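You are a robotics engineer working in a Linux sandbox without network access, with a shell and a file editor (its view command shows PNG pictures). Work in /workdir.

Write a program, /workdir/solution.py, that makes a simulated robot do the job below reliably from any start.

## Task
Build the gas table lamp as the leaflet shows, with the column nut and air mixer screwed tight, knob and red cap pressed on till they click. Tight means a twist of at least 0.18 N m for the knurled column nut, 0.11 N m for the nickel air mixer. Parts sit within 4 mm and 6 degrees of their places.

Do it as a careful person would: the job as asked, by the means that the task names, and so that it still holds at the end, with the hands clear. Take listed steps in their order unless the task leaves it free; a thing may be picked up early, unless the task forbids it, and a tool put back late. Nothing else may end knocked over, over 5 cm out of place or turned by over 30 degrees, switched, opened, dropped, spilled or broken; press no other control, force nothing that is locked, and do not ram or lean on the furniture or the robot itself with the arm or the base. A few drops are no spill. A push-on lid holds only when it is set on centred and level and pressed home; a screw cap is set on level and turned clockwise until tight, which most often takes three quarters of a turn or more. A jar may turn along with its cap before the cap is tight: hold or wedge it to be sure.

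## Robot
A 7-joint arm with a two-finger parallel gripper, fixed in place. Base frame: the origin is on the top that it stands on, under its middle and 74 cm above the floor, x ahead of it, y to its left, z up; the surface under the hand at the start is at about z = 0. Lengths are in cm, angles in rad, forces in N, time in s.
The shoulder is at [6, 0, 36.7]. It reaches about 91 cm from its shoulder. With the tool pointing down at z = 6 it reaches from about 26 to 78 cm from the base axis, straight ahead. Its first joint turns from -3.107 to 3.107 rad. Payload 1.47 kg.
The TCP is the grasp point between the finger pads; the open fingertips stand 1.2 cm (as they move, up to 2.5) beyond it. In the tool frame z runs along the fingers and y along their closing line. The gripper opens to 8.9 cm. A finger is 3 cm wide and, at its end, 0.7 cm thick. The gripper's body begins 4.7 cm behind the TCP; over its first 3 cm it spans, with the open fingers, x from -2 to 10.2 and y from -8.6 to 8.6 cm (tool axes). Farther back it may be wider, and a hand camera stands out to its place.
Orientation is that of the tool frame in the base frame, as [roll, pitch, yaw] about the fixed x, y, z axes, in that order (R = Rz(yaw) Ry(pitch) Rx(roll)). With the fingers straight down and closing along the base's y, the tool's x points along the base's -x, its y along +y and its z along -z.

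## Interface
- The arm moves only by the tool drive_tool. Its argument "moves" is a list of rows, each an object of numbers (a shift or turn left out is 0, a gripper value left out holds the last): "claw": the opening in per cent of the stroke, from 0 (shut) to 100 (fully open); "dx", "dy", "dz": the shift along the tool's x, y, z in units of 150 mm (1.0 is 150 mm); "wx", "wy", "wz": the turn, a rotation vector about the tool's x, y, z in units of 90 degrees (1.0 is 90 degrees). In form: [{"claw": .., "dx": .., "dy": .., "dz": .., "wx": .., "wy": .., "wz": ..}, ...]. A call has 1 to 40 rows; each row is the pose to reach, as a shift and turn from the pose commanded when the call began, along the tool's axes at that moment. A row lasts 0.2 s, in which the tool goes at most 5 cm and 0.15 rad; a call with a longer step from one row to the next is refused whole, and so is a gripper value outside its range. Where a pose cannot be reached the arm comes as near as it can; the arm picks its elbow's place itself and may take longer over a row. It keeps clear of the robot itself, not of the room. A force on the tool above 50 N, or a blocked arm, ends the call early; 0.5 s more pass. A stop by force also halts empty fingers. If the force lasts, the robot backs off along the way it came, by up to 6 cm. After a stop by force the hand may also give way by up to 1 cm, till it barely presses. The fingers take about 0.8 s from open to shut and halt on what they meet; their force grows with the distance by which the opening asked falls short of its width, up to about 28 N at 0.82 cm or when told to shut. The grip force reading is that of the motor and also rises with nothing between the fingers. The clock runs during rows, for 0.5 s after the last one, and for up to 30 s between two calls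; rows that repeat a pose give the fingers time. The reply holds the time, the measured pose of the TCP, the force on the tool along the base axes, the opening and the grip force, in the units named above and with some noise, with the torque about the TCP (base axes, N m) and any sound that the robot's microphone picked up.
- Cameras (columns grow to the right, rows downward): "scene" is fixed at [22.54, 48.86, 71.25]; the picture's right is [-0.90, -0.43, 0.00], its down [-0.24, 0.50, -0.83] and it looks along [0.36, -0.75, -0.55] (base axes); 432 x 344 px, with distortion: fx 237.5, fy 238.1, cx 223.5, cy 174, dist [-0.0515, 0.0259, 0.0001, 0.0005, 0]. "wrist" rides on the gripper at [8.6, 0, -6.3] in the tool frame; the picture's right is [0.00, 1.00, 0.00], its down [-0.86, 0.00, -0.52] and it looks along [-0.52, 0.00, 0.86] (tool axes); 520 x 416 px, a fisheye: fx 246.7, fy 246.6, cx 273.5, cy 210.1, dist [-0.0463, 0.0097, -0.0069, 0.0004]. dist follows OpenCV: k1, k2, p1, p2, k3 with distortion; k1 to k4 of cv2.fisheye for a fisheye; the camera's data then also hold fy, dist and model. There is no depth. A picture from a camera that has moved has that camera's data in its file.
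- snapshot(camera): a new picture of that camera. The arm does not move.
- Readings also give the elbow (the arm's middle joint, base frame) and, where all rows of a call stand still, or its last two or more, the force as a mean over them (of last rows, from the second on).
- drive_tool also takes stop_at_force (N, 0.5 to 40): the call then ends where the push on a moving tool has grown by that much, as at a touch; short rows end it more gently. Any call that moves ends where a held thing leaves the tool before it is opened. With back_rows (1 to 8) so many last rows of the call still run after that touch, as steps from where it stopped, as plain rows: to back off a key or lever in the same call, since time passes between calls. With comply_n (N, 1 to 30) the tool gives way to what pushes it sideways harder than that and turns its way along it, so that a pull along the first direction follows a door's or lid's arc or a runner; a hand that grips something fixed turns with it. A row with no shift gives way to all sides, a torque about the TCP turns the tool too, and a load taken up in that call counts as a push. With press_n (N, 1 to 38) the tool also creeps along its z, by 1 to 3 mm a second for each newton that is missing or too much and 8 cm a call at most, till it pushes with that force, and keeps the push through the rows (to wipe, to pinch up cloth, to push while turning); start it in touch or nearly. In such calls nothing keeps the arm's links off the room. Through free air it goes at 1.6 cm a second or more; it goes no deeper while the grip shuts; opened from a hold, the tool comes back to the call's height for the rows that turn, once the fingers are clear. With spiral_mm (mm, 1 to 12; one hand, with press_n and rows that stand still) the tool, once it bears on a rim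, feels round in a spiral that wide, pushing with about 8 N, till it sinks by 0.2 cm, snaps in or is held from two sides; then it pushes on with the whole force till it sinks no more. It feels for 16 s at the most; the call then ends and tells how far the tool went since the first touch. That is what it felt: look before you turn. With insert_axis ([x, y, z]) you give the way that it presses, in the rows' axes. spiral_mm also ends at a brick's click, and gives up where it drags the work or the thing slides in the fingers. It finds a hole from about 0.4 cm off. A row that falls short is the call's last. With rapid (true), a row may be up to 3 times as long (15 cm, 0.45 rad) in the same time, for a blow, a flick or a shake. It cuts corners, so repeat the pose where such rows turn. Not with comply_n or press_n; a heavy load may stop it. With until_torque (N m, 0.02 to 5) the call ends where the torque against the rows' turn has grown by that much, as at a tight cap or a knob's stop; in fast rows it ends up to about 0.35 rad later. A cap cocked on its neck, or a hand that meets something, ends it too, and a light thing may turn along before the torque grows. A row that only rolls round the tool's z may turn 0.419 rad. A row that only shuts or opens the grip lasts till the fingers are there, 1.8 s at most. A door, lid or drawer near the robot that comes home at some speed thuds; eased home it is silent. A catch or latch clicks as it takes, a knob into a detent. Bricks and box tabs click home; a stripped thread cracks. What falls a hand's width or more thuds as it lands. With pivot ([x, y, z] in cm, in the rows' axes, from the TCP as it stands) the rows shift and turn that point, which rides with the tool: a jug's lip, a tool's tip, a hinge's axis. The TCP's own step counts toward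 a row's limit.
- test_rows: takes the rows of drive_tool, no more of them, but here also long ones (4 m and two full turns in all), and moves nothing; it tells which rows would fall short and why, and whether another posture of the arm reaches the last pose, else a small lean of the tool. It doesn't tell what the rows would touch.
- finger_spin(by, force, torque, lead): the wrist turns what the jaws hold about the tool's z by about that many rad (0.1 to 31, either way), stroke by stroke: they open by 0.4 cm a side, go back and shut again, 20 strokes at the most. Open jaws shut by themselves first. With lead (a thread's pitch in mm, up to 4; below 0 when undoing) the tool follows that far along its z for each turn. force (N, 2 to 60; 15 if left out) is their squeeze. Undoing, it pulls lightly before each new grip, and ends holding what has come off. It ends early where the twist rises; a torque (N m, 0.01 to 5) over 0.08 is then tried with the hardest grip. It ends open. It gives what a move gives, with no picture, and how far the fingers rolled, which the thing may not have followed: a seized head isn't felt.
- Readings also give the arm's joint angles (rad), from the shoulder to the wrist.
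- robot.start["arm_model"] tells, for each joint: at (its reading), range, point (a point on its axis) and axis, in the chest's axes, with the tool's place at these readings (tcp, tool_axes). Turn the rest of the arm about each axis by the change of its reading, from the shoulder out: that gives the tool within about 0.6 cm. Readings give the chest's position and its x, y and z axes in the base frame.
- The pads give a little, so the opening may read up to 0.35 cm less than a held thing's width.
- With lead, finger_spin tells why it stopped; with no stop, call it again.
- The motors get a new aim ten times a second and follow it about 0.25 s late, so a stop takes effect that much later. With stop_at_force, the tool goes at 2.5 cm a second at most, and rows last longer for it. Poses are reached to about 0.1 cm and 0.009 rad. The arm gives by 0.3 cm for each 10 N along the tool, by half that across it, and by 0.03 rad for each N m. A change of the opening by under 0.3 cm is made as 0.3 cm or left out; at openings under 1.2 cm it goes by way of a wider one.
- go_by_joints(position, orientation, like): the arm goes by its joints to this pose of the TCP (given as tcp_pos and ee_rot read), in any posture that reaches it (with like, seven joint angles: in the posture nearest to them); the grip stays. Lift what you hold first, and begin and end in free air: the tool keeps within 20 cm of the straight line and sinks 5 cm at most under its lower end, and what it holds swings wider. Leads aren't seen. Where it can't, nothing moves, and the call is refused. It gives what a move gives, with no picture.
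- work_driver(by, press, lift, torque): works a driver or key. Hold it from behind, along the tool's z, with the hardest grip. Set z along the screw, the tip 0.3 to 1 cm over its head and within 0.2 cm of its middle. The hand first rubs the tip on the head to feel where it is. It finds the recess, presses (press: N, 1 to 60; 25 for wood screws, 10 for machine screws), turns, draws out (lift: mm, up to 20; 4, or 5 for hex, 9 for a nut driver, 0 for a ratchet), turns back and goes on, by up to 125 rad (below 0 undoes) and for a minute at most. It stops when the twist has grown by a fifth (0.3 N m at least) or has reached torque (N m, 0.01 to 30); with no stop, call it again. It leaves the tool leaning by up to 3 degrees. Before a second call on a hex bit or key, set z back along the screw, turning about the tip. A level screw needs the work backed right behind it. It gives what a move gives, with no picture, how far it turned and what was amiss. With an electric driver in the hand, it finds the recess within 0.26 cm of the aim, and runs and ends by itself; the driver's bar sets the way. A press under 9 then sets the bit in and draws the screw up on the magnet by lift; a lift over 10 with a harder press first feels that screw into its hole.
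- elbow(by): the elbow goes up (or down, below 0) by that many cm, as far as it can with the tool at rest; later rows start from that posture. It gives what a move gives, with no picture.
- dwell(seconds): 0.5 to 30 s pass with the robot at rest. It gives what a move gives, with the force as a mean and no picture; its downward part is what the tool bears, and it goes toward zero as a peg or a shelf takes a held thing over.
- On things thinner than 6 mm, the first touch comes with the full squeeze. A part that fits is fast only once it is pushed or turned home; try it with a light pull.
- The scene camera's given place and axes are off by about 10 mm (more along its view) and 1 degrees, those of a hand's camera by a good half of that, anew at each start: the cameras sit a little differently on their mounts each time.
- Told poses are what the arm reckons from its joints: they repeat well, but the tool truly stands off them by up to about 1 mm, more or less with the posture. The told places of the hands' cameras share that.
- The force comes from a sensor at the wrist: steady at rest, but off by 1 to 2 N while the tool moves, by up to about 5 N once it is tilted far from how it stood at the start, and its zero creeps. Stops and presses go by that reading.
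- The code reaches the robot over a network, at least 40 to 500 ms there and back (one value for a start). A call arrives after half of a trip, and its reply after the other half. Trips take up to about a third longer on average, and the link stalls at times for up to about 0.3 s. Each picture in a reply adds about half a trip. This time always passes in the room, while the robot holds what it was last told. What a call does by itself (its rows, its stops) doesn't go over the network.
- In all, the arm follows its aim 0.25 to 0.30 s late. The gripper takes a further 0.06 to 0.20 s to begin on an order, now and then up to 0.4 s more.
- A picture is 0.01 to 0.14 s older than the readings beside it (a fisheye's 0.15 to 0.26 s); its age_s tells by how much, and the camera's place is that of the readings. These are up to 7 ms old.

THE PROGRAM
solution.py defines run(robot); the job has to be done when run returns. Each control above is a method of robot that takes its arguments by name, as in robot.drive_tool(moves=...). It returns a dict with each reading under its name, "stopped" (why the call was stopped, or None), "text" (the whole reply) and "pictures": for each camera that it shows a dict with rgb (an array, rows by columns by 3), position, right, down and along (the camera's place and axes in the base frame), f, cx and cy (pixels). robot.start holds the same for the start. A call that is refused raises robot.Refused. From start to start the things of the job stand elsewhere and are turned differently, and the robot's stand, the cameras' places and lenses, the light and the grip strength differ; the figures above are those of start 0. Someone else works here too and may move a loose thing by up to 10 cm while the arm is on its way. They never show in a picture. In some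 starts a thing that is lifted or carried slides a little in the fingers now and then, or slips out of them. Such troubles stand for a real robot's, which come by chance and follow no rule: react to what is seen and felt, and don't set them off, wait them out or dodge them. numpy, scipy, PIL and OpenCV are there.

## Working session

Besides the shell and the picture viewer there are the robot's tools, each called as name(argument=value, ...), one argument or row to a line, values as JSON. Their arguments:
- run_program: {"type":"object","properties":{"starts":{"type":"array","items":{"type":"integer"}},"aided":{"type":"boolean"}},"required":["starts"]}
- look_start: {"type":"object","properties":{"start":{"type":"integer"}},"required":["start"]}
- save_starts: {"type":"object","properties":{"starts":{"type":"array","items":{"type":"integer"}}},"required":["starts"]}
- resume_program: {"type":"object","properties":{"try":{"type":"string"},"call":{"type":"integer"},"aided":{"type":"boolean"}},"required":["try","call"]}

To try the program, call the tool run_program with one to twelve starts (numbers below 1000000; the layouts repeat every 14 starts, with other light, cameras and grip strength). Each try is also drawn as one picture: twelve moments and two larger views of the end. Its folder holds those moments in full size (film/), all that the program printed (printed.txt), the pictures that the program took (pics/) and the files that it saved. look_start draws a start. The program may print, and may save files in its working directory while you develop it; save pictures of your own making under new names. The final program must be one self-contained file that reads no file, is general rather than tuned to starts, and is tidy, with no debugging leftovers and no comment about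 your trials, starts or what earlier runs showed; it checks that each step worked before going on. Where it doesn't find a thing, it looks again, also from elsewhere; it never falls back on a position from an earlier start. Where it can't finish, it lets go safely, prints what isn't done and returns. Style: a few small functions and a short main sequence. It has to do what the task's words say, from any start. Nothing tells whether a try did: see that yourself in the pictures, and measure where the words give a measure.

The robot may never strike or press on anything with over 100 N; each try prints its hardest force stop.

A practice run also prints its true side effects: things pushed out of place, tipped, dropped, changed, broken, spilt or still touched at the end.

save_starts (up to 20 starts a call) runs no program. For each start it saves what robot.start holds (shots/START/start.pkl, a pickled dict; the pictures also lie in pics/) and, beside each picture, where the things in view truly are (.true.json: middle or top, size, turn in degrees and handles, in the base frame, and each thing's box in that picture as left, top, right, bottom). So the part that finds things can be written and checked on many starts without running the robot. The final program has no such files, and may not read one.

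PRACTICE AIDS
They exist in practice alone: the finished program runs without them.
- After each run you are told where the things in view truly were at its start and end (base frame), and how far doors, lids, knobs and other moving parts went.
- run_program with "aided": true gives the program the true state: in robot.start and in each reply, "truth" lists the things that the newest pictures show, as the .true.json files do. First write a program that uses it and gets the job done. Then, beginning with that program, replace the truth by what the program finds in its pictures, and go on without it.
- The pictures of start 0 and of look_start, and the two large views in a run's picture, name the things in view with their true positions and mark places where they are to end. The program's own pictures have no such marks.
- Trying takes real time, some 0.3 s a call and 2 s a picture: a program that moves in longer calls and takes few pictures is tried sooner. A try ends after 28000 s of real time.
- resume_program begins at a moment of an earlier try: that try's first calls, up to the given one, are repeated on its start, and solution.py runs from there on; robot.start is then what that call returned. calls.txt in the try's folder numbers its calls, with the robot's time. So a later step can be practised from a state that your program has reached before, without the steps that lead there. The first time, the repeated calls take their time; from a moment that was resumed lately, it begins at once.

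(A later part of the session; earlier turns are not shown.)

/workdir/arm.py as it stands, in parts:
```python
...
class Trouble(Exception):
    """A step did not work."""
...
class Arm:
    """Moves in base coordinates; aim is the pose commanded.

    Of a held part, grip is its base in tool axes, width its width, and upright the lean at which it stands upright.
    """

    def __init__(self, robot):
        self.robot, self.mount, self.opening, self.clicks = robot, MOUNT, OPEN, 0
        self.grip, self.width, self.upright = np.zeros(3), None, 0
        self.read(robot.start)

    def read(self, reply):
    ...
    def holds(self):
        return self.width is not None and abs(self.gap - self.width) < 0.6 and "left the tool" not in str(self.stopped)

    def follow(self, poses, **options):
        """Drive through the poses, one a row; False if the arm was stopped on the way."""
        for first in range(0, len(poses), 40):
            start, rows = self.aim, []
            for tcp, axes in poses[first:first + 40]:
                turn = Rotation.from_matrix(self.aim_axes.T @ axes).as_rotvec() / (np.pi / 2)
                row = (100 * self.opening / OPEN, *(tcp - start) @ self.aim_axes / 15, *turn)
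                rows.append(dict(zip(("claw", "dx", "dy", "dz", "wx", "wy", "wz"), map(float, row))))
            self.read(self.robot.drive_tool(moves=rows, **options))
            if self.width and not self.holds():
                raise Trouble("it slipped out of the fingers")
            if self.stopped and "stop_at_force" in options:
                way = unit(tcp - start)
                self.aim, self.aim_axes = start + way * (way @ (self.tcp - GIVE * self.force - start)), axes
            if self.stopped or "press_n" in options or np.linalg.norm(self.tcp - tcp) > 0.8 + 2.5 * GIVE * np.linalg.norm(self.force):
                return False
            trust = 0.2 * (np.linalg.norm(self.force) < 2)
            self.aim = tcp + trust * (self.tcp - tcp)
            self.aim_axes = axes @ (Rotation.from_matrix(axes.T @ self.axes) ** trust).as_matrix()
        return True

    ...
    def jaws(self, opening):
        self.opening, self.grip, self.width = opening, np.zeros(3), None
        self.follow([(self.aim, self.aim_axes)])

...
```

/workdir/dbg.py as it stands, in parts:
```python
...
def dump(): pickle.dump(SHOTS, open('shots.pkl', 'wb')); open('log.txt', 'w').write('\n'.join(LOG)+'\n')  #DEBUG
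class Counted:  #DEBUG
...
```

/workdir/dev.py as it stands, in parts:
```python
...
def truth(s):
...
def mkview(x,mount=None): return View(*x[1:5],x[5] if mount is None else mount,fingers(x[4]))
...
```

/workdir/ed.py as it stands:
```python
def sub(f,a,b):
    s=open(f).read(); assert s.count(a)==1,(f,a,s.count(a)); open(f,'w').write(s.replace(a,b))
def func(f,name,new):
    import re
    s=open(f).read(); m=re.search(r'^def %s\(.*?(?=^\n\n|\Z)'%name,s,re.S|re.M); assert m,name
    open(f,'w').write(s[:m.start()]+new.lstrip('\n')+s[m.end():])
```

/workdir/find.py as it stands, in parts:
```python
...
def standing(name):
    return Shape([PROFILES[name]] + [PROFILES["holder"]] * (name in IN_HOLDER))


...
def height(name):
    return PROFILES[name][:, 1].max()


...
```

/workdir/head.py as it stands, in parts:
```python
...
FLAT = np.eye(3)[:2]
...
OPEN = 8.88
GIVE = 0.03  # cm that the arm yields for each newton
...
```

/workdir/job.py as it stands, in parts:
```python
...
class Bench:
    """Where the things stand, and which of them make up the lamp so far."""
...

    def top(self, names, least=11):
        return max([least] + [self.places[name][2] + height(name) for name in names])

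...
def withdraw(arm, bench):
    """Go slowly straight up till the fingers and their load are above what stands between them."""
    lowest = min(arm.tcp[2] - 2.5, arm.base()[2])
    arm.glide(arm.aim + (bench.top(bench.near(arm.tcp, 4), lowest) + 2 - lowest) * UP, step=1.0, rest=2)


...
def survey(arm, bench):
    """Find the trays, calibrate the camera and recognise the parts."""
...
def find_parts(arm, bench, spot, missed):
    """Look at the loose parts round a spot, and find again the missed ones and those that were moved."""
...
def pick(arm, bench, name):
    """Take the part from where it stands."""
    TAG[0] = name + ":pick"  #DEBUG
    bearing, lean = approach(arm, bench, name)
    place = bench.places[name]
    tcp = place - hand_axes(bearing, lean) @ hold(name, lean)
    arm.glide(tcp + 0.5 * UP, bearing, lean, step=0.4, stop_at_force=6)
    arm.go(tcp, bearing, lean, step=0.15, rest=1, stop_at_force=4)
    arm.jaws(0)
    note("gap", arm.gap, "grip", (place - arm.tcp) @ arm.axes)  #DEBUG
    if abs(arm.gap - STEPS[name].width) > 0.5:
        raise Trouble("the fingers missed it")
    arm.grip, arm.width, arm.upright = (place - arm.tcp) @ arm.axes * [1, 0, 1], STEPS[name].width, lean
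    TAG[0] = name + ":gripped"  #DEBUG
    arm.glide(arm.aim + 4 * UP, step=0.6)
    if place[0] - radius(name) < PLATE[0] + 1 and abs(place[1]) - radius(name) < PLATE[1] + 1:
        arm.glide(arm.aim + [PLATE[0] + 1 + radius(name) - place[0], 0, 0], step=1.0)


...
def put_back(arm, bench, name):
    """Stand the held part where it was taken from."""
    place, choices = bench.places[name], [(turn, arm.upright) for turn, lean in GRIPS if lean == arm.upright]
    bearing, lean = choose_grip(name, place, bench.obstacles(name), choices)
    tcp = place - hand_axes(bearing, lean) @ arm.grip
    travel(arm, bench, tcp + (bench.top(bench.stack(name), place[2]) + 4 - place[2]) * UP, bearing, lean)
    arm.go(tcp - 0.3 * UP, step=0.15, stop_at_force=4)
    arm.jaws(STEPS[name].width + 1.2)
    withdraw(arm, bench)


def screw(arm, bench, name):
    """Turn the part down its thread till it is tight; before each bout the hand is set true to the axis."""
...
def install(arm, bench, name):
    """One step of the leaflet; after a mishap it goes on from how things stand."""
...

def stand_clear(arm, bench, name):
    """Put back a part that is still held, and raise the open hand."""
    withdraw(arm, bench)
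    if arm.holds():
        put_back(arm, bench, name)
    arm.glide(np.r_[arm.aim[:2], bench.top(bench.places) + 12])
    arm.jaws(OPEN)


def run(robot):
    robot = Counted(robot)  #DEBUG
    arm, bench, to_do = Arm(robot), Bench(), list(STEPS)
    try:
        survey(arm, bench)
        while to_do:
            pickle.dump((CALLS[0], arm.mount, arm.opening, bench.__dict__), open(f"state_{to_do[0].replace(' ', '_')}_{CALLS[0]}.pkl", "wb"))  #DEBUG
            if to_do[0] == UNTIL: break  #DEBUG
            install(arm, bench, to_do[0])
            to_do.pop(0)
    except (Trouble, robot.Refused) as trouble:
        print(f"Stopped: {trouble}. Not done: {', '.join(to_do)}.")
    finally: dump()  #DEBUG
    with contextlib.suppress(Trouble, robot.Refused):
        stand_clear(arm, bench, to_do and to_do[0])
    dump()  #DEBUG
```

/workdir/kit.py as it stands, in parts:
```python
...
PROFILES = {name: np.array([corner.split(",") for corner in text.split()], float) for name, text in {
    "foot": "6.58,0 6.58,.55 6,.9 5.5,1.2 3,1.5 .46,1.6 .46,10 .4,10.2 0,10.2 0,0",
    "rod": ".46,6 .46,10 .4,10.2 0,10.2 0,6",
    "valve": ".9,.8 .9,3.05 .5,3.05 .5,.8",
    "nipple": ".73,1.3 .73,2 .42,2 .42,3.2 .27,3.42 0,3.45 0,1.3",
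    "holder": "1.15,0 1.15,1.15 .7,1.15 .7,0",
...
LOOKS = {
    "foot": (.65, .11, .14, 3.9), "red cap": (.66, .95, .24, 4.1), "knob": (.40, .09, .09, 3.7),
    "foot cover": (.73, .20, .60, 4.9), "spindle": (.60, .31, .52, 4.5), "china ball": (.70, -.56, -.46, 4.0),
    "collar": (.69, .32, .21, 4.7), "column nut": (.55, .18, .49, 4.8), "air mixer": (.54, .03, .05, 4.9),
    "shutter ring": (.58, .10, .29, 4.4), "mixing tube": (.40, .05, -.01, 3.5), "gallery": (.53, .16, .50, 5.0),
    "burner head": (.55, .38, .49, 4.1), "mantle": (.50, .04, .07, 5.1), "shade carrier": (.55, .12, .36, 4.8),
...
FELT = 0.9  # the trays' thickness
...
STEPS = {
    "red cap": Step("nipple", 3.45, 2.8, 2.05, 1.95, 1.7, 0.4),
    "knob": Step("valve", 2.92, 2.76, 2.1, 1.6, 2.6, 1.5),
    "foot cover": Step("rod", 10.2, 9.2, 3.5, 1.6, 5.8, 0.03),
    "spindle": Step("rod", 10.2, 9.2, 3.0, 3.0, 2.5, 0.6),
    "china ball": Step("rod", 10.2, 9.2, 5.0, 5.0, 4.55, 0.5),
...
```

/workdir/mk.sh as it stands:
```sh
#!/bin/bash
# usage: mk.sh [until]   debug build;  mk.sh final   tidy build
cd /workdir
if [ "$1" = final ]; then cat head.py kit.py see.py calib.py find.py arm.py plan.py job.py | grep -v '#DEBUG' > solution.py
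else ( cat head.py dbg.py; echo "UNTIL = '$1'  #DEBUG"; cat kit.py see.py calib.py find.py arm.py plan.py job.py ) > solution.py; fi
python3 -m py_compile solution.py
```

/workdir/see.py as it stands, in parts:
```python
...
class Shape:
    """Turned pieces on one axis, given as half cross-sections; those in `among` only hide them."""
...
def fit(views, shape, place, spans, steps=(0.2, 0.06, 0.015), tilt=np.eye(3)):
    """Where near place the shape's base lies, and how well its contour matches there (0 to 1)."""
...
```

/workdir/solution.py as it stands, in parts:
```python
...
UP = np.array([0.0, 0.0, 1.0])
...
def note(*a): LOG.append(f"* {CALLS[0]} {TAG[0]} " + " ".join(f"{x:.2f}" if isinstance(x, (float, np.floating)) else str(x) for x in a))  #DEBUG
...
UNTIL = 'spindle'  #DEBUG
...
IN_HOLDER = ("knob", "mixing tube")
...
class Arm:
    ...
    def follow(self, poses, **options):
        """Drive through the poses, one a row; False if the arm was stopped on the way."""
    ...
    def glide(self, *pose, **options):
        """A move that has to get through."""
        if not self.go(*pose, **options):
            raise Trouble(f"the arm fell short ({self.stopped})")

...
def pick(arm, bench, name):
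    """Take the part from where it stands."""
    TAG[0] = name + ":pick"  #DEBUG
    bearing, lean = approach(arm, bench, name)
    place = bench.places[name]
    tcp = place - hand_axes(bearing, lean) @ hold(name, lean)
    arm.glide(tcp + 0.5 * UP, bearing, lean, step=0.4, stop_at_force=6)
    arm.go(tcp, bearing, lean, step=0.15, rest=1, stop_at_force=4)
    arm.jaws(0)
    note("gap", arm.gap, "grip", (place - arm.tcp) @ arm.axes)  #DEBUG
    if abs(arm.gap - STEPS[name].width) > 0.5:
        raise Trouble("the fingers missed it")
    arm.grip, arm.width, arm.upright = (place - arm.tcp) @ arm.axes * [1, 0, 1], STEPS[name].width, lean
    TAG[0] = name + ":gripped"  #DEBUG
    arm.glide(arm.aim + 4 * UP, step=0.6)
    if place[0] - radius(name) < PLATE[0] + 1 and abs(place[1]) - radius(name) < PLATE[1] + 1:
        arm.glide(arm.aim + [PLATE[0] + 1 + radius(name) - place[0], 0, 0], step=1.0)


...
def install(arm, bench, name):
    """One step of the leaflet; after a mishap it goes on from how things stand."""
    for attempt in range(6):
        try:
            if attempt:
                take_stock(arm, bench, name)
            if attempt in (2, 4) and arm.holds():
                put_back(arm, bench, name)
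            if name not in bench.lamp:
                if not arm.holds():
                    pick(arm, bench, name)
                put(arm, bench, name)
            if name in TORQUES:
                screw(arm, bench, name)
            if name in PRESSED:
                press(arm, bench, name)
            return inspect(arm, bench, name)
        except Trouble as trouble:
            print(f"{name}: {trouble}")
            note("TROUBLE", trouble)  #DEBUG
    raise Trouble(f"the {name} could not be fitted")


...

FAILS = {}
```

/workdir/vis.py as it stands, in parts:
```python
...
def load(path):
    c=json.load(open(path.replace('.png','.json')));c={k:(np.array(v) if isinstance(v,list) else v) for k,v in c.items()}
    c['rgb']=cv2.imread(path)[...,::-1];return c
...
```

```bash
cd /workdir && python3 sm.py 027 | tr -d "'" | cut -c1-700; for f in runs/0{18,19,21,23,25}*/log.txt; do grep -B6 'TROUBLE it slipped' $f | grep -E 'left the tool|OFF.*\] [0-9]+ \[' | tail -n 20 | sed -E 's/ J=\[[^]]*\]//; s/ F=\[[^]]*\] M=\[[^]]*\]//' | grep -A1 'left the' | sed -E "s#^#${f:12:5} #; s/: the thing.*//; s/  */ /g" | cut -c1-150; done
```

```text
== 027_start0 * 24 [ 8.12 0.52 -6.71 -0.43 -0.44 1.54] 19 [(0.85, mixing tube), (0.88, shade), (0.9, mantle)]
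   39 cap TROUBLE test; 47 cap lamp [ 33.28 -39.14 0. ] [ 33.27 -39.1 0. ] 0.53; 52 cap TROUBLE test; 60 cap lamp [ 33.27 -39.1 0. ] [ 33.29 -39.1 0. ] 0.52; 123 knob TROUBLE test; 131 knob lamp [ 33.29 -39.1 0. ] [ 33.29 -39.12 0. ] 0.53; 136 knob TROUBLE test; 144 knob lamp [ 33.29 -39.12 0. ] [ 33.29 -39.14 0. ] 0.54; 203 cover doubt 0.02; 221 cover search [(foot cover,  ([ 19.06, -22.58, 0.9 ]),  ([ 22.03, -21.8 , 0.9 ]))] [(foot cover, 0.78)]; 236 cover TROUBLE test; 244 cover lamp [ 33.26 -39.12 0. ] [ 33.27 -39.1 0. ] 0.34; 249 cover TROUBLE test; 257 cover lamp [ 33.25 -39.1 0. ] [ 33.29 -39.1 0. ] 0.35; 258 foot cover:stock OFF [0.05, 0.02, 0.52, 0.0]
   spin [] press [15.2, 24.5]
== 027_start9 * 24 [ 9.21 -0.42 -6.02 -0.43 -0.42 1.52] 19 [(0.78, mixing tube), (0.9, red cap), (0.9, shade)]
   40 cap TROUBLE test; 48 cap lamp [ 25.86 -38.44 0. ] [ 25.84 -38.46 0. ] 0.57; 53 cap TROUBLE test; 61 cap lamp [ 25.84 -38.46 0. ] [ 25.88 -38.46 0. ] 0.56; 125 knob TROUBLE test; 133 knob lamp [ 25.88 -38.46 0. ] [ 25.88 -38.46 0. ] 0.57; 138 knob TROUBLE test; 146 knob lamp [ 25.88 -38.46 0. ] [ 25.88 -38.44 0. ] 0.54; 220 cover TROUBLE test; 228 cover lamp [ 25.87 -38.47 0. ] [ 25.84 -38.46 0. ] 0.51; 233 cover TROUBLE test; 241 cover lamp [ 25.86 -38.46 0. ] [ 25.84 -38.46 0. ] 0.49; 43 red cap:stock OFF [0.13, -0.05, -0.0, 12.0]
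   spin [] press [17.0, 19.5]
rt16/ 421 chimney:gripped t=1107.4 [42.01, -63.93, 14.76] [-3.138, -0.07, -1.063] g=2.96 2.2 stopped in row 7: the held thing left the tool; the comma
rt16/ * 421 chimney:gripped OFF [-0.27 0.01 3.9 ] 0 [42.1, -64.0, 5.9]
rt16/ 434 chimney:gripped t=1129.1 [42.14, -63.98, 14.74] [3.136, -0.07, -1.058] g=0.0 18.0 stopped in row 7: the held thing left the tool; the comman
rt16/ * 434 chimney:gripped OFF [-0.39 0.05 3.81] 0 [42.0, -64.0, 5.9]
rt16/ 514 smoke cowl:gripped t=1278.2 [38.14, -55.23, 9.62] [-3.14, -0.003, -1.042] g=0.0 21.1 stopped in row 7: the held thing left the tool; the com
rt16/ * 514 smoke cowl:gripped OFF [0.16 2.69 3.97] 0 [35.9, -56.7, 2.5]
rt19/ 130 spindle:gripped t=222.9 [21.39, -54.02, 8.06] [3.136, -0.002, -1.295] g=0.0 22.5 stopped in row 7: the held thing left the tool; the command
rt19/ * 130 spindle:gripped OFF [-0.07 0.01 4.04] 0 [21.3, -53.9, 1.9]
rt19/ 422 shade carrier:gripped t=908.9 [23.43, -8.05, 6.58] [-3.141, 0.208, -0.435] g=0.0 1.8 stopped in row 5: the held thing left the tool; the com
rt19/ * 422 shade carrier:gripped OFF [0.59 0.05 2.76] 0 [23.2, -8.0, 1.5]
rt19/ 509 shade crown:put t=1047.0 [41.25, -21.5, 24.86] [-3.142, -0.002, -1.594] g=0.26 2.3 stopped in row 5: the held thing left the tool; the comma
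rt19/ * 509 shade crown:put OFF [-0.05 -0.16 21.65] 0 [41.4, -21.5, 1.5]
rt3/l 386 shade carrier:put t=833.8 [34.4, -37.23, 26.4] [-3.138, 0.21, -0.742] g=4.8 0.1 stopped in row 5: the held thing left the tool; the commande
rt3/l * 386 shade carrier:put OFF [1.6 0.08 7.74] 9 [34.2, -37.1, 16.2]
rt24/ 320 gallery:put t=809.7 [30.39, -22.3, 22.19] [3.14, 0.004, -0.74] g=3.75 1.8 heard: thud | stopped in row 4: the held thing left the tool; the 
rt24/ * 320 gallery:put OFF [ 0.4 0.33 18.45] 0 [30.4, -22.8, 1.8]
rt24/ 333 gallery:gripped t=828.7 [30.42, -22.77, 6.42] [-3.138, 0.002, -0.74] g=0.0 2.7 stopped in row 5: the held thing left the tool; the commanded
rt24/ * 333 gallery:gripped OFF [ 0.08 -0.01 2.68] 0 [30.5, -22.8, 1.8]
rt24/ 371 burner head:gripped t=889.4 [27.31, -67.38, 8.08] [3.14, 0.002, -1.261] g=0.0 22.5 stopped in row 7: the held thing left the tool; the comma
rt24/ * 371 burner head:gripped OFF [-0.1 -0.15 3.91] 0 [27.4, -67.2, 1.9]
rt31/ 111 foot cover:put t=219.7 [20.17, -21.91, 16.01] [3.14, -0.007, -0.998] g=0.0 11.3 stopped in row 3: the held thing left the tool; the commande
rt31/ * 111 foot cover:put OFF [-1.03 0.29 12.88] 0 [19.4, -21.3, 1.6]
rt29/ 210 collar:gripped t=406.2 [21.11, -61.31, 6.18] [-3.142, -0.002, -1.327] g=0.0 20.7 stopped in row 5: the held thing left the tool; the command
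rt29/ * 210 collar:gripped OFF [-0.15 0.18 2.63] 0 [20.9, -61.2, 1.4]
rt34/ 180 china ball:gripped t=387.0 [34.48, -59.8, 7.81] [-3.138, 0.005, -3.044] g=1.91 1.8 stopped in row 7: the held thing left the tool; the comma
rt34/ * 180 china ball:gripped OFF [0.11 0.23 3.98] 0 [34.4, -59.6, 2.4]
rt34/ 239 column nut:put t=489.2 [20.72, -66.51, 15.93] [3.14, -0.003, -0.485] g=0.0 22.6 stopped in row 3: the held thing left the tool; the commande
rt34/ * 239 column nut:put OFF [ 0.08 0.69 12.21] 0 [20.5, -67.2, 2.2]
rt34/ 487 shade:gripped t=1159.2 [38.78, -6.81, 11.34] [-3.14, -0.002, -0.208] g=1.77 2.4 stopped in row 5: the held thing left the tool; the commande
rt34/ * 487 shade:gripped OFF [-0.07 0.02 2.79] 0 [38.7, -6.8, 4.3]
rt34/ 526 shade crown:gripped t=1227.5 [41.42, -21.05, 6.3] [3.138, -0.002, -0.885] g=4.23 1.8 stopped in row 6: the held thing left the tool; the com
rt34/ * 526 shade crown:gripped OFF [-0.04 -0.04 3.16] 0 [41.4, -21.0, 1.5]
rt34/ --
rt34/ 541 shade crown:put t=1251.9 [41.4, -21.0, 8.03] [-3.141, 0.002, -0.887] g=0.0 22.6 stopped in row 1: the held thing left the tool; the commande
rt34/ * 541 shade crown:put OFF [0.02 0. 4.93] 0 [41.4, -21.0, 1.5]
rt35/ 492 smoke cowl:gripped t=1079.9 [38.76, -53.93, 9.54] [3.141, 0.0, -1.026] g=0.0 22.2 stopped in row 7: the held thing left the tool; the comman
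rt35/ * 492 smoke cowl:gripped OFF [ 0.12 -0. 4.03] 0 [38.8, -54.0, 2.5]
rt45/ 203 collar:gripped t=368.8 [20.07, -59.82, 7.45] [-3.138, -0.002, -1.339] g=0.0 22.2 stopped in row 7: the held thing left the tool; the command
rt45/ * 203 collar:gripped OFF [-0.16 -0.06 3.94] 0 [20.1, -59.6, 1.4]
rt45/ 520 smoke cowl:gripped t=1149.3 [37.85, -54.21, 9.55] [-3.141, 0.0, -1.037] g=0.0 21.3 stopped in row 7: the held thing left the tool; the comma
rt45/ * 520 smoke cowl:gripped OFF [-0.15 -0.14 4.04] 0 [37.9, -54.0, 2.5]
rt50/ 485 shade crown:put t=1224.0 [41.24, -21.12, 19.1] [-3.141, 0.004, -0.887] g=0.0 14.8 stopped in row 4: the held thing left the tool; the comman
rt50/ * 485 shade crown:put OFF [ 0.36 0. 15.95] 0 [41.4, -21.3, 1.5]
rt53/ 358 gallery:put t=892.1 [31.16, -21.4, 8.57] [3.14, 0.001, -0.703] g=0.0 18.0 stopped in row 1: the held thing left the tool; the commanded pose
rt53/ * 358 gallery:put OFF [ 0.06 -0.04 4.82] 0 [31.2, -21.4, 1.8]
```

```bash
cd /workdir && cat > stress.sh <<'XEOF'
cd /workdir; ./mk.sh "$1" && python3 - <<'EOF'
from ed import *
sub('solution.py','''    arm.glide(arm.aim + 4 * UP, step=0.6)
''','''    if name not in FAILS:
        FAILS[name] = h = np.random.default_rng().uniform(0.8, 3 if name in IN_HOLDER else 9)
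        arm.glide(arm.aim + h * UP, step=0.6)
        note("TROUBLE drop", h)
        arm.opening = arm.width + 0.45; arm.follow([(arm.aim, arm.aim_axes)])
        arm.glide(arm.aim + 3 * UP, step=1)
        arm.opening = 0; arm.follow([(arm.aim, arm.aim_axes)])
        arm.opening = arm.width + 1; arm.follow([(arm.aim, arm.aim_axes)])
    arm.glide(arm.aim + 4 * UP, step=0.6)
''')
sub('solution.py','''            print(f"{name}: {trouble}")''','''            if attempt: print(f"{name}: {trouble}")''')
open('solution.py','a').write('\nFAILS = {}\n')
EOF
XEOF
bash stress.sh
```

```text
(no output)
```

run_program(
  starts=[1,4,6,9],
  aided=true,
)

```text
start 1: the program ran to its end; ended at 250 s after 150 calls; force stops 0; side effects: tl key on the floor; picture: runs/028_start1/film.png
truly, at the start (base frame, cm): table lamp foot middle [33.4, -39.5, 5.1], turned -97.0 degrees; brass foot cover middle [20.6, -21.7, 1.6], turned -90.0 degrees; bronze spindle middle [20.8, -54.7, 1.9], turned -89.0 degrees; blue china ball middle [35.1, -61.5, 2.4], turned -89.0 degrees; copper collar middle [21.0, -61.3, 1.4], turned -89.0 degrees; air shutter ring middle [28.0, -61.1, 1.7], turned -89.0 degrees; blued mixing tube middle [42.3, -74.0, 3.3], turned -89.0 degrees; pierced gallery middle [30.6, -21.8, 1.8], turned -90.0 degrees; bronze burner head middle [28.1, -67.7, 1.9], turned -89.0 degrees; white lamp mantle middle [35.3, -74.1, 3.4], turned -89.0 degrees; shade carrier middle [23.1, -7.4, 1.5], turned -90.0 degrees; glass chimney middle [42.7, -62.8, 5.9], turned -89.0 degrees; green glass shade middle [38.3, -7.5, 4.3], turned -90.0 degrees; nickel shade crown middle [40.6, -21.8, 1.5], turned -90.0 degrees; copper smoke cowl middle [38.3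, -54.3, 2.5], turned -89.0 degrees; knurled column nut middle [21.1, -67.9, 2.2], turned -89.0 degrees
truly, at the end (base frame, cm): table lamp foot middle [33.4, -39.5, 5.1], turned -96.0 degrees; brass foot cover middle [20.6, -21.7, 1.6], turned -90.0 degrees; bronze spindle middle [20.8, -54.7, 1.9], turned -89.0 degrees; blue china ball middle [35.1, -61.5, 2.4], turned -89.0 degrees; copper collar middle [21.0, -61.3, 1.4], turned -89.0 degrees; air shutter ring middle [28.0, -61.1, 1.7], turned -89.0 degrees; blued mixing tube middle [42.3, -74.0, 3.3], turned -89.0 degrees; pierced gallery middle [30.6, -21.8, 1.8], turned -90.0 degrees; bronze burner head middle [28.1, -67.7, 1.9], turned -89.0 degrees; white lamp mantle middle [35.3, -74.1, 3.4], turned -89.0 degrees; shade carrier middle [23.1, -7.4, 1.5], turned -90.0 degrees; glass chimney middle [42.7, -62.8, 5.9], turned -89.0 degrees; green glass shade middle [38.3, -7.5, 4.3], turned -90.0 degrees; nickel shade crown middle [40.6, -21.8, 1.5], turned -90.0 degrees; copper smoke cowl middle [38.3, -54.3, 2.5], turned -89.0 degrees; knurled column nut middle [21.1, -67.9, 2.2], turned -89.0 degrees
knob: the fingers missed it
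knob: the fingers missed it
knob: the fingers missed it
knob: the fingers missed it
knob: the fingers missed it
Stopped: the knob could not be fitted. Not done: knob, foot cover, spindle, china ball, collar, column nut, air mixer, shutter ring, mixing tube, gallery, burner head, mantle, shade carrier, chimney, shade, shade crown, smoke cowl.

start 4: the program ran to its end; ended at 1600 s after 775 calls; force stops 1, the hardest at 50 N; side effects: none; picture: runs/028_start4/film.png
truly, at the start (base frame, cm): table lamp foot middle [33.7, -33.4, 5.1], turned -85.0 degrees; brass foot cover middle [20.4, -18.6, 1.6], turned -90.0 degrees; bronze spindle middle [20.1, -47.9, 1.9], turned -88.0 degrees; blue china ball middle [34.4, -54.8, 2.4], turned -88.0 degrees; copper collar middle [20.3, -54.5, 1.4], turned -88.0 degrees; air shutter ring middle [27.3, -54.4, 1.7], turned -88.0 degrees; blued mixing tube middle [41.6, -67.2, 3.3], turned -88.0 degrees; pierced gallery middle [30.4, -18.5, 1.8], turned -90.0 degrees; bronze burner head middle [27.4, -60.9, 1.9], turned -88.0 degrees; white lamp mantle middle [34.6, -67.4, 3.4], turned -88.0 degrees; shade carrier middle [22.7, -4.3, 1.5], turned -90.0 degrees; glass chimney middle [42.0, -56.0, 5.9], turned -88.0 degrees; green glass shade middle [37.9, -4.2, 4.3], turned -90.0 degrees; nickel shade crown middle [40.4, -18.5, 1.5], turned -90.0 degrees; copper smoke cowl middle [37.6, -47.5, 2.5], turned -88.0 degrees; knurled column nut middle [20.4, -61.1, 2.2], turned -88.0 degrees
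truly, at the end (base frame, cm): table lamp foot middle [33.7, -33.4, 5.1], turned -85.0 degrees; white lamp mantle middle [33.7, -32.1, 19.1], turned -97.0 degrees; shade carrier middle [33.6, -32.0, 15.6], turned -104.0 degrees; glass chimney middle [33.7, -32.0, 20.1], turned -81.0 degrees; green glass shade middle [33.7, -32.0, 18.7], turned -132.0 degrees; nickel shade crown middle [33.7, -32.0, 21.8], turned 168.0 degrees; copper smoke cowl middle [33.7, -32.1, 25.9], turned -84.0 degrees; black gas knob middle [34.1, -38.2, 3.2], turned -111.0 degrees; gas table lamp leaflet middle [57.7, -34.0, 13.3], turned -91.0 degrees

start 6: the program ran to its end; ended at 1588 s after 788 calls; force stops 0; side effects: none; picture: runs/028_start6/film.png
truly, at the start (base frame, cm): table lamp foot middle [32.8, -38.2, 5.1], turned -92.0 degrees; brass foot cover middle [21.4, -21.4, 1.6], turned -89.0 degrees; bronze spindle middle [19.9, -53.4, 1.9], turned -87.0 degrees; blue china ball middle [34.4, -59.8, 2.4], turned -87.0 degrees; copper collar middle [20.3, -60.0, 1.4], turned -87.0 degrees; air shutter ring middle [27.3, -59.6, 1.7], turned -87.0 degrees; blued mixing tube middle [42.1, -72.0, 3.3], turned -87.0 degrees; pierced gallery middle [31.4, -21.2, 1.8], turned -89.0 degrees; bronze burner head middle [27.7, -66.2, 1.9], turned -87.0 degrees; white lamp mantle middle [35.1, -72.4, 3.4], turned -87.0 degrees; shade carrier middle [23.6, -7.1, 1.5], turned -89.0 degrees; glass chimney middle [42.1, -60.7, 5.9], turned -87.0 degrees; green glass shade middle [38.8, -6.8, 4.3], turned -89.0 degrees; nickel shade crown middle [41.4, -21.1, 1.5], turned -89.0 degrees; copper smoke cowl middle [37.4, -52.4, 2.5], turned -87.0 degrees;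 knurled column nut middle [20.7, -66.6, 2.2], turned -87.0 degrees
truly, at the end (base frame, cm): table lamp foot middle [32.8, -38.2, 5.1], turned -92.0 degrees; white lamp mantle middle [32.9, -36.8, 19.1], turned -116.0 degrees; shade carrier middle [32.9, -36.8, 15.6], turned -100.0 degrees; glass chimney middle [32.9, -36.8, 20.1], turned -80.0 degrees; green glass shade middle [33.0, -36.8, 18.7], turned -130.0 degrees; nickel shade crown middle [33.0, -36.8, 21.8], turned -91.0 degrees; copper smoke cowl middle [33.0, -36.9, 25.9], turned -87.0 degrees; black gas knob middle [32.6, -43.0, 3.2], turned -71.0 degrees; gas table lamp leaflet middle [57.9, -40.8, 13.3], turned -90.0 degrees

start 9: the program ran to its end; ended at 1618 s after 844 calls; force stops 0; side effects: none; picture: runs/028_start9/film.png
truly, at the start (base frame, cm): table lamp foot middle [25.8, -40.0, 5.1], turned -93.0 degrees; brass foot cover middle [16.8, -22.8, 1.6], turned -90.0 degrees; bronze spindle middle [16.3, -54.0, 1.9], turned -90.0 degrees; blue china ball middle [30.4, -61.2, 2.4], turned -90.0 degrees; copper collar middle [16.3, -60.6, 1.4], turned -90.0 degrees; air shutter ring middle [23.3, -60.6, 1.7], turned -90.0 degrees; blued mixing tube middle [37.3, -73.8, 3.3], turned -90.0 degrees; pierced gallery middle [26.8, -22.8, 1.8], turned -90.0 degrees; bronze burner head middle [23.3, -67.2, 1.9], turned -90.0 degrees; white lamp mantle middle [30.3, -73.8, 3.4], turned -90.0 degrees; shade carrier middle [19.2, -8.5, 1.5], turned -90.0 degrees; glass chimney middle [38.0, -62.6, 5.9], turned -90.0 degrees; green glass shade middle [34.4, -8.5, 4.3], turned -90.0 degrees; nickel shade crown middle [36.8, -22.8, 1.5], turned -90.0 degrees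; copper smoke cowl middle [33.8, -54.0, 2.5], turned -90.0 degrees; knurled column nut middle [16.3, -67.2, 2.2], turned -90.0 degrees
truly, at the end (base frame, cm): table lamp foot middle [25.8, -39.9, 5.1], turned -93.0 degrees; brass foot cover middle [25.9, -38.6, 2.3], turned -90.0 degrees; blue china ball middle [25.9, -38.5, 6.5], turned 15.0 degrees; white lamp mantle middle [26.0, -38.5, 19.1], turned -75.0 degrees; shade carrier middle [25.9, -38.5, 15.6], turned -120.0 degrees; glass chimney middle [26.0, -38.5, 20.1], turned -89.0 degrees; green glass shade middle [26.0, -38.6, 18.7], turned -138.0 degrees; nickel shade crown middle [26.0, -38.6, 21.8], turned -105.0 degrees; copper smoke cowl middle [26.1, -38.5, 25.9], turned -95.0 degrees; black gas knob middle [25.5, -44.7, 3.2], turned -81.0 degrees; gas table lamp leaflet middle [52.6, -40.5, 13.3], turned -89.0 degrees
```

```bash
cd /workdir && for s in 1 4 6 9; do echo "== $s"; grep -E 'TROUBLE drop|search' runs/028_start$s/log.txt | sed -E 's/^\* [0-9]+ //; s/:[a-z]+ TROUBLE drop//; s/array|np.float64| //g' | cut -c1-90 | tr '\n' ' '; echo; done; grep -E 'knob:' runs/028_start1/log.txt | grep -E '^\*|heard|left' | sed -E 's/ J=\[[^]]*\]//; s/ F=\[[^]]*\] M=\[[^]]*\]//' | cut -c1-170 | head -30
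```

```text
== 1
redcap0.98 knob2.89 
== 4
redcap8.37 knob1.01 footcover2.79 spindle8.49 chinaball3.68 collar1.96 columnnut7.62 airmixer6.39 shutterring3.82 mixingtube1.83 gallery3.18 burnerhead5.46 mantle3.80 shadecarrier4.84 chimney6.71 shade1.18 shadecrown5.02 smokecowl6.76 
== 6
redcap5.69 knob1.54 footcover6.55 spindle4.72 chinaball2.34 collar8.79 columnnut3.89 airmixer3.15 shutterring3.71 mixingtube1.21 gallery3.60 burnerhead7.20 mantle1.35 shadecarrier6.47 shadecarrier:picksearch[('shadecarrier',([25.12,-7.65,0.9]),([23.75,-7.11,0.9]))][('shadec chimney4.19 shade2.83 shadecrown6.00 smokecowl7.37 
== 9
redcap4.10 knob2.63 footcover6.20 spindle:picksearch[('spindle',([16.33,-53.9,0.9]),([16.09,-56.95,0.9]))][('spindle',0.77)] spindle4.46 chinaball8.46 collar5.63 columnnut2.57 airmixer5.40 shutterring3.27 mixingtube1.71 gallery8.59 burnerhead7.09 mantle3.45 shadecarrier7.63 chimney2.77 shade1.97 shade:picksearch[('shade',([34.4,-8.39,0.9]),([34.77,-7.26,0.9]))][('shade',0.98)] shadecrown3.23 smokecowl4.95 
* 79 knob:pick grip 10.00 12 room 1.08
* 85 knob:pick there knob 0.99 knob 0.99 collar 0.90 column nut 0.91 shutter ring 1.00 burner head 0.67 mantle 0.98 knob 0.48
* 88 knob:pick gap 2.60 grip [-0.67 -0.01  4.21]
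* 89 knob:gripped TROUBLE drop 2.89
* 92 knob:gripped TROUBLE it slipped out of the fingers
   93 knob:stock t=170.8 [21.34, -74.38, 11.02] [-3.142, -0.208, -1.194] g=3.81 0.0 heard: thud, thud, thud
   94 knob:stock t=172.4 [21.36, -74.34, 13.06] [-3.142, -0.208, -1.194] g=3.81 0.1 heard: thud
* 94 knob:pick grip 0.00 12 room 1.07
* 100 knob:pick there knob 0.76 knob 0.76 collar 1.01 column nut 1.05 shutter ring 0.87 burner head 0.58 mantle 0.95 knob 0.53
* 103 knob:pick gap 0.00 grip [-0.68  0.02  4.22]
* 103 knob:pick TROUBLE the fingers missed it
* 105 knob:pick grip 0.00 12 room 1.21
* 111 knob:pick there knob 0.75 knob 0.75 collar 0.93 column nut 1.06 burner head 0.65 mantle 0.93 knob 0.55
* 114 knob:pick gap 0.00 grip [-0.63 -0.01  4.22]
* 114 knob:pick TROUBLE the fingers missed it
* 116 knob:pick grip 0.00 12 room 1.39
* 122 knob:pick there knob 0.76 knob 0.76 collar 0.96 column nut 0.98 burner head 0.65 mantle 1.00 knob 0.53
* 125 knob:pick gap 0.00 grip [-0.64  0.04  4.15]
* 125 knob:pick TROUBLE the fingers missed it
* 127 knob:pick grip 0.00 12 room 1.56
* 133 knob:pick there knob 0.76 knob 0.76 collar 0.98 column nut 1.02 burner head 0.60 mantle 1.00 knob 0.49
* 136 knob:pick gap 0.00 grip [-0.64 -0.    4.23]
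* 136 knob:pick TROUBLE the fingers missed it
* 138 knob:pick grip 0.00 12 room 1.24
* 144 knob:pick there knob 0.74 knob 0.74 collar 0.99 column nut 1.05 burner head 0.61 mantle 0.96 knob 0.48
* 147 knob:pick gap 0.00 grip [-0.62 -0.01  4.23]
* 147 knob:pick TROUBLE the fingers missed it
```

```bash
cd /workdir && cat > t_h.py <<'EOF'
exec(open('dev.py').read())
import pickle
R={}
for d in sorted(glob.glob('runs/02[13]_*'))+['runs/028_start1']:
    s=int(d.split('start')[1]); S=pickle.load(open(d+'/shots.pkl','rb')); T=truth(s)
    for n in IN_HOLDER:
        alone=Shape([PROFILES[n]],[PROFILES['holder']])
        for kind,tags in (('present',[n+':pick']),('absent',['mantle:pick' if n!='knob' else 'column nut:pick'])):
            X=[x for x in S if x[0] in tags][-2:]
            if '028' in d: kind='gone' 
            for i,x in enumerate(X):
                v=mkview(x)
                R.setdefault((n,kind,i),[]).append([fit([v],sh,T[n],.4*FLAT,(.1,))[1]/LOOKS[n][0] for sh in (standing(n),alone)])
for k,v in sorted(R.items()):
    v=np.array(v); print(k,len(v),'with',np.percentile(v[:,0],[0,10,50,90,100]),'alone',np.percentile(v[:,1],[0,10,50,90,100]))
EOF
python3 t_h.py
```

```text
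('knob', 'absent', 0) 18 with [0.729 0.808 0.887 1.005 1.032] alone [0.7   0.805 0.923 1.036 1.096]
('knob', 'absent', 1) 18 with [0.46  0.553 0.665 0.745 0.821] alone [0.127 0.451 0.635 0.751 0.821]
('knob', 'gone', 0) 1 with [0.744 0.744 0.744 0.744 0.744] alone [0.744 0.744 0.744 0.744 0.744]
('knob', 'gone', 1) 1 with [0.479 0.479 0.479 0.479 0.479] alone [0.488 0.488 0.488 0.488 0.488]
('knob', 'present', 0) 20 with [0.    0.907 1.057 1.178 1.203] alone [0.    0.886 1.059 1.178 1.203]
('knob', 'present', 1) 20 with [0.    0.362 0.562 0.758 0.824] alone [0.    0.327 0.6   0.778 0.936]
('mixing tube', 'absent', 0) 18 with [0.755 0.764 0.86  0.954 0.962] alone [0.713 0.794 0.884 1.003 1.011]
('mixing tube', 'absent', 1) 18 with [0.502 0.525 0.591 0.716 0.738] alone [0.442 0.568 0.659 0.792 0.795]
('mixing tube', 'present', 0) 18 with [0.713 0.873 1.1   1.249 1.357] alone [0.704 0.84  1.079 1.227 1.329]
('mixing tube', 'present', 1) 18 with [0.355 0.47  0.65  0.802 0.846] alone [0.379 0.464 0.665 0.839 0.936]
```

```bash
cd /workdir && cat > x.py <<'EOF'
from ed import *
sub('job.py','''        raise Trouble("the fingers missed it")
''','''        arm.jaws(STEPS[name].width + 1.2)
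        withdraw(arm, bench)
        find_parts(arm, bench, place, [name])
        raise Trouble("the fingers missed it")
''')
EOF
python3 x.py; python3 - <<'EOF'
import json,glob
for f in sorted(glob.glob('/workdir/runs/024_start53/pics/*wrist.json'))[22:44]:
    j=json.load(open(f)); print(f.split('/')[-1][:3], j['position'], end='; ')
EOF
```

```text
143 [35.04, -50.66, 17.92]; 146 [25.81, -28.51, 22.36]; 149 [25.9, -28.58, 13.26]; 162 [17.97, -42.41, 28.32]; 164 [37.91, -48.36, 28.33]; 167 [40.34, -27.56, 28.31]; 171 [25.3, -29.49, 22.46]; 173 [31.04, -23.33, 22.43]; 176 [21.25, -37.57, 22.44]; 179 [13.21, -35.01, 28.39]; 181 [33.09, -40.99, 28.36]; 184 [35.52, -20.28, 28.38]; 186 [19.91, -31.63, 22.39]; 189 [23.28, -34.48, 13.27]; 198 [20.53, -31.61, 22.39]; 200 [28.81, -25.39, 22.41]; 202 [10.3, -33.92, 22.38]; 205 [5.44, -30.81, 28.39]; 208 [24.27, -39.76, 28.34]; 210 [29.79, -19.61, 28.35]; 212 [18.67, -31.57, 22.36]; 215 [23.83, -34.57, 12.4]; 
```

```bash
cd /workdir && cat > mont.py <<'EOF'
import cv2,numpy as np,sys
ims=[]
for k in sys.argv[2:]:
    im=cv2.imread(f'/workdir/runs/{sys.argv[1]}/pics/{k}_wrist.png'); im=np.uint8(255*(im/255)**.8); cv2.putText(im,str(k),(3,14),0,.5,(0,255,255),1); ims.append(im)
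ims+= [ims[0]*0]*(-len(ims)%3)
cv2.imwrite('/tmp/a.png',np.vstack([np.hstack(ims[i:i+3]) for i in range(0,len(ims),3)]))
EOF
python3 mont.py 024_start53 149 171 186 189 198 215
```

```text
(no output)
```

View /tmp/a.png

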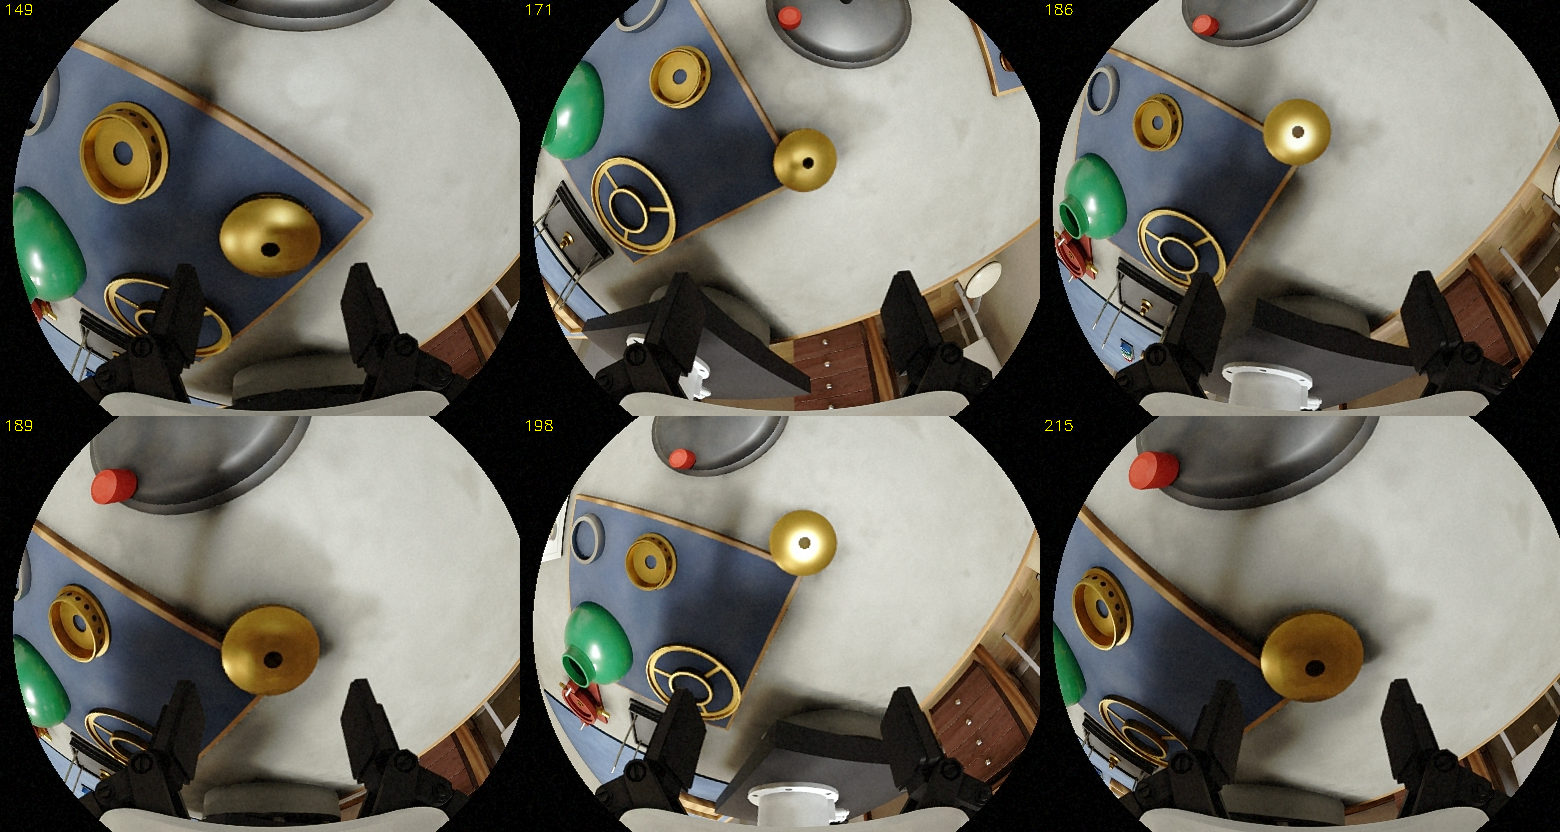

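```bash
cd /workdir && cat > x.py <<'EOF'
from ed import *
func('job.py','stand_clear','''
def stand_clear(arm, bench, to_do):
    """Put back a part that is still held, and raise the open hand."""
    withdraw(arm, bench)
    if arm.holds():
        put_back(arm, bench, to_do[0])
    arm.glide(np.r_[arm.aim[:2], bench.top(bench.places) + 12])
    arm.jaws(OPEN)
''')
func('job.py','run','''
def run(robot):
    robot = Counted(robot)  #DEBUG
    arm, bench, to_do = Arm(robot), Bench(), list(STEPS)
    try:
        survey(arm, bench)
        for name in STEPS:
            if name == UNTIL: break  #DEBUG
            install(arm, bench, name)
            to_do.remove(name)
    except (Trouble, robot.Refused) as trouble:
        print(f"Stopped: {trouble}. Not done: {', '.join(to_do)}.")
    finally: dump()  #DEBUG
    try:
        stand_clear(arm, bench, to_do)
    except (Trouble, robot.Refused) as trouble:
        print(f"The hand is not clear: {trouble}.")
    dump()  #DEBUG
''')
sub('arm.py','''            if self.stopped or "press_n" in options or np.linalg.norm(self.tcp - tcp) > 0.8 + 2.5 * GIVE * np.linalg.norm(self.force):
                return False
            trust = 0.2 * (np.linalg.norm(self.force) < 2)
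''','''            load = np.linalg.norm(self.force)
            if self.stopped or "press_n" in options or np.linalg.norm(self.tcp - tcp) > 0.8 + 2.5 * GIVE * load:
                return False
            trust = 0.2 * (load < 2)  # in free air the readings keep the reckoned aim from drifting
''')
sub('arm.py','''    """Moves in base coordinates; aim is the pose commanded.
''','''    """Moves in base coordinates; aim is the pose commanded, and turn the hand's bearing from straight outward.
''')
sub('job.py','''    def top(self, names, least=11):
''','''    def top(self, names, least=FELT + height("chimney")):
''') if False else None
EOF
python3 x.py; ./mk.sh final; awk 'length>130 {print FILENAME": "NR": "length}' solution.py; sed -n '1,32p;95,108p' solution.py; tail -45 solution.py; mkdir -p old/029 && cp solution.py head.py see.py dbg.py arm.py kit.py calib.py find.py plan.py job.py old/029/
```

```text
solution.py: 329: 131
solution.py: 371: 131
"""Builds the gas table lamp from its kit, in the leaflet's order.

Every part is a solid of revolution, so it is found by laying its contour on the edges in wrist pictures. It is then
picked up, lined up over the lamp, felt down onto its seat, pressed or screwed home where it needs that, and looked at.
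Lengths are in cm, forces in N, bearings and leans in degrees.
"""
import collections
import contextlib
import itertools
import re

import cv2
import numpy as np
from scipy.optimize import least_squares, milp
from scipy.spatial.transform import Rotation

UP = np.array([0.0, 0.0, 1.0])
FLAT = np.eye(3)[:2]

# ---------------------------------------------------------------- the robot

SHOULDER = np.array([6.0, 0.0, 36.7])
PLATE = (14.0, 13.5)  # how far its base plate may reach ahead and to each side
OPEN = 8.88
GIVE = 0.03  # cm that the arm yields for each newton
MOUNT = np.r_[8.6, 0.0, -6.35, Rotation.from_euler("xyz", [-31.15, 0, 90], degrees=True).as_rotvec()]  # the hand's camera

# ---------------------------------------------------------------- the kit

# Half cross-sections as "radius,height": up the outside, over the top, down the bore.
PROFILES = {name: np.array([corner.split(",") for corner in text.split()], float) for name, text in {
    "foot": "6.58,0 6.58,.55 6,.9 5.5,1.2 3,1.5 .46,1.6 .46,10 .4,10.2 0,10.2 0,0",
TORQUES = {"column nut": 0.26, "air mixer": 0.16}


# ---------------------------------------------------------------- contours in pictures

def unit(v):
    return v / np.linalg.norm(v, axis=-1, keepdims=True)


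def lattice(*axes):
    return np.stack(np.meshgrid(*axes, indexing="ij"), -1).reshape(-1, len(axes))


def around(count):

def install(arm, bench, name):
    """One step of the leaflet; after a mishap it goes on from how things stand."""
    for attempt in range(6):
        try:
            if attempt:
                take_stock(arm, bench, name)
            if attempt in (2, 4) and arm.holds():
                put_back(arm, bench, name)
            if name not in bench.lamp:
                if not arm.holds():
                    pick(arm, bench, name)
                put(arm, bench, name)
            if name in TORQUES:
                screw(arm, bench, name)
            if name in PRESSED:
                press(arm, bench, name)
            return inspect(arm, bench, name)
        except Trouble as trouble:
            print(f"{name}: {trouble}")
    raise Trouble(f"the {name} could not be fitted")


def stand_clear(arm, bench, to_do):
    """Put back a part that is still held, and raise the open hand."""
    withdraw(arm, bench)
    if arm.holds():
        put_back(arm, bench, to_do[0])
    arm.glide(np.r_[arm.aim[:2], bench.top(bench.places) + 12])
    arm.jaws(OPEN)


def run(robot):
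    arm, bench, to_do = Arm(robot), Bench(), list(STEPS)
    try:
        survey(arm, bench)
        for name in STEPS:
            install(arm, bench, name)
            to_do.remove(name)
    except (Trouble, robot.Refused) as trouble:
        print(f"Stopped: {trouble}. Not done: {', '.join(to_do)}.")
    try:
        stand_clear(arm, bench, to_do)
    except (Trouble, robot.Refused) as trouble:
        print(f"The hand is not clear: {trouble}.")
```

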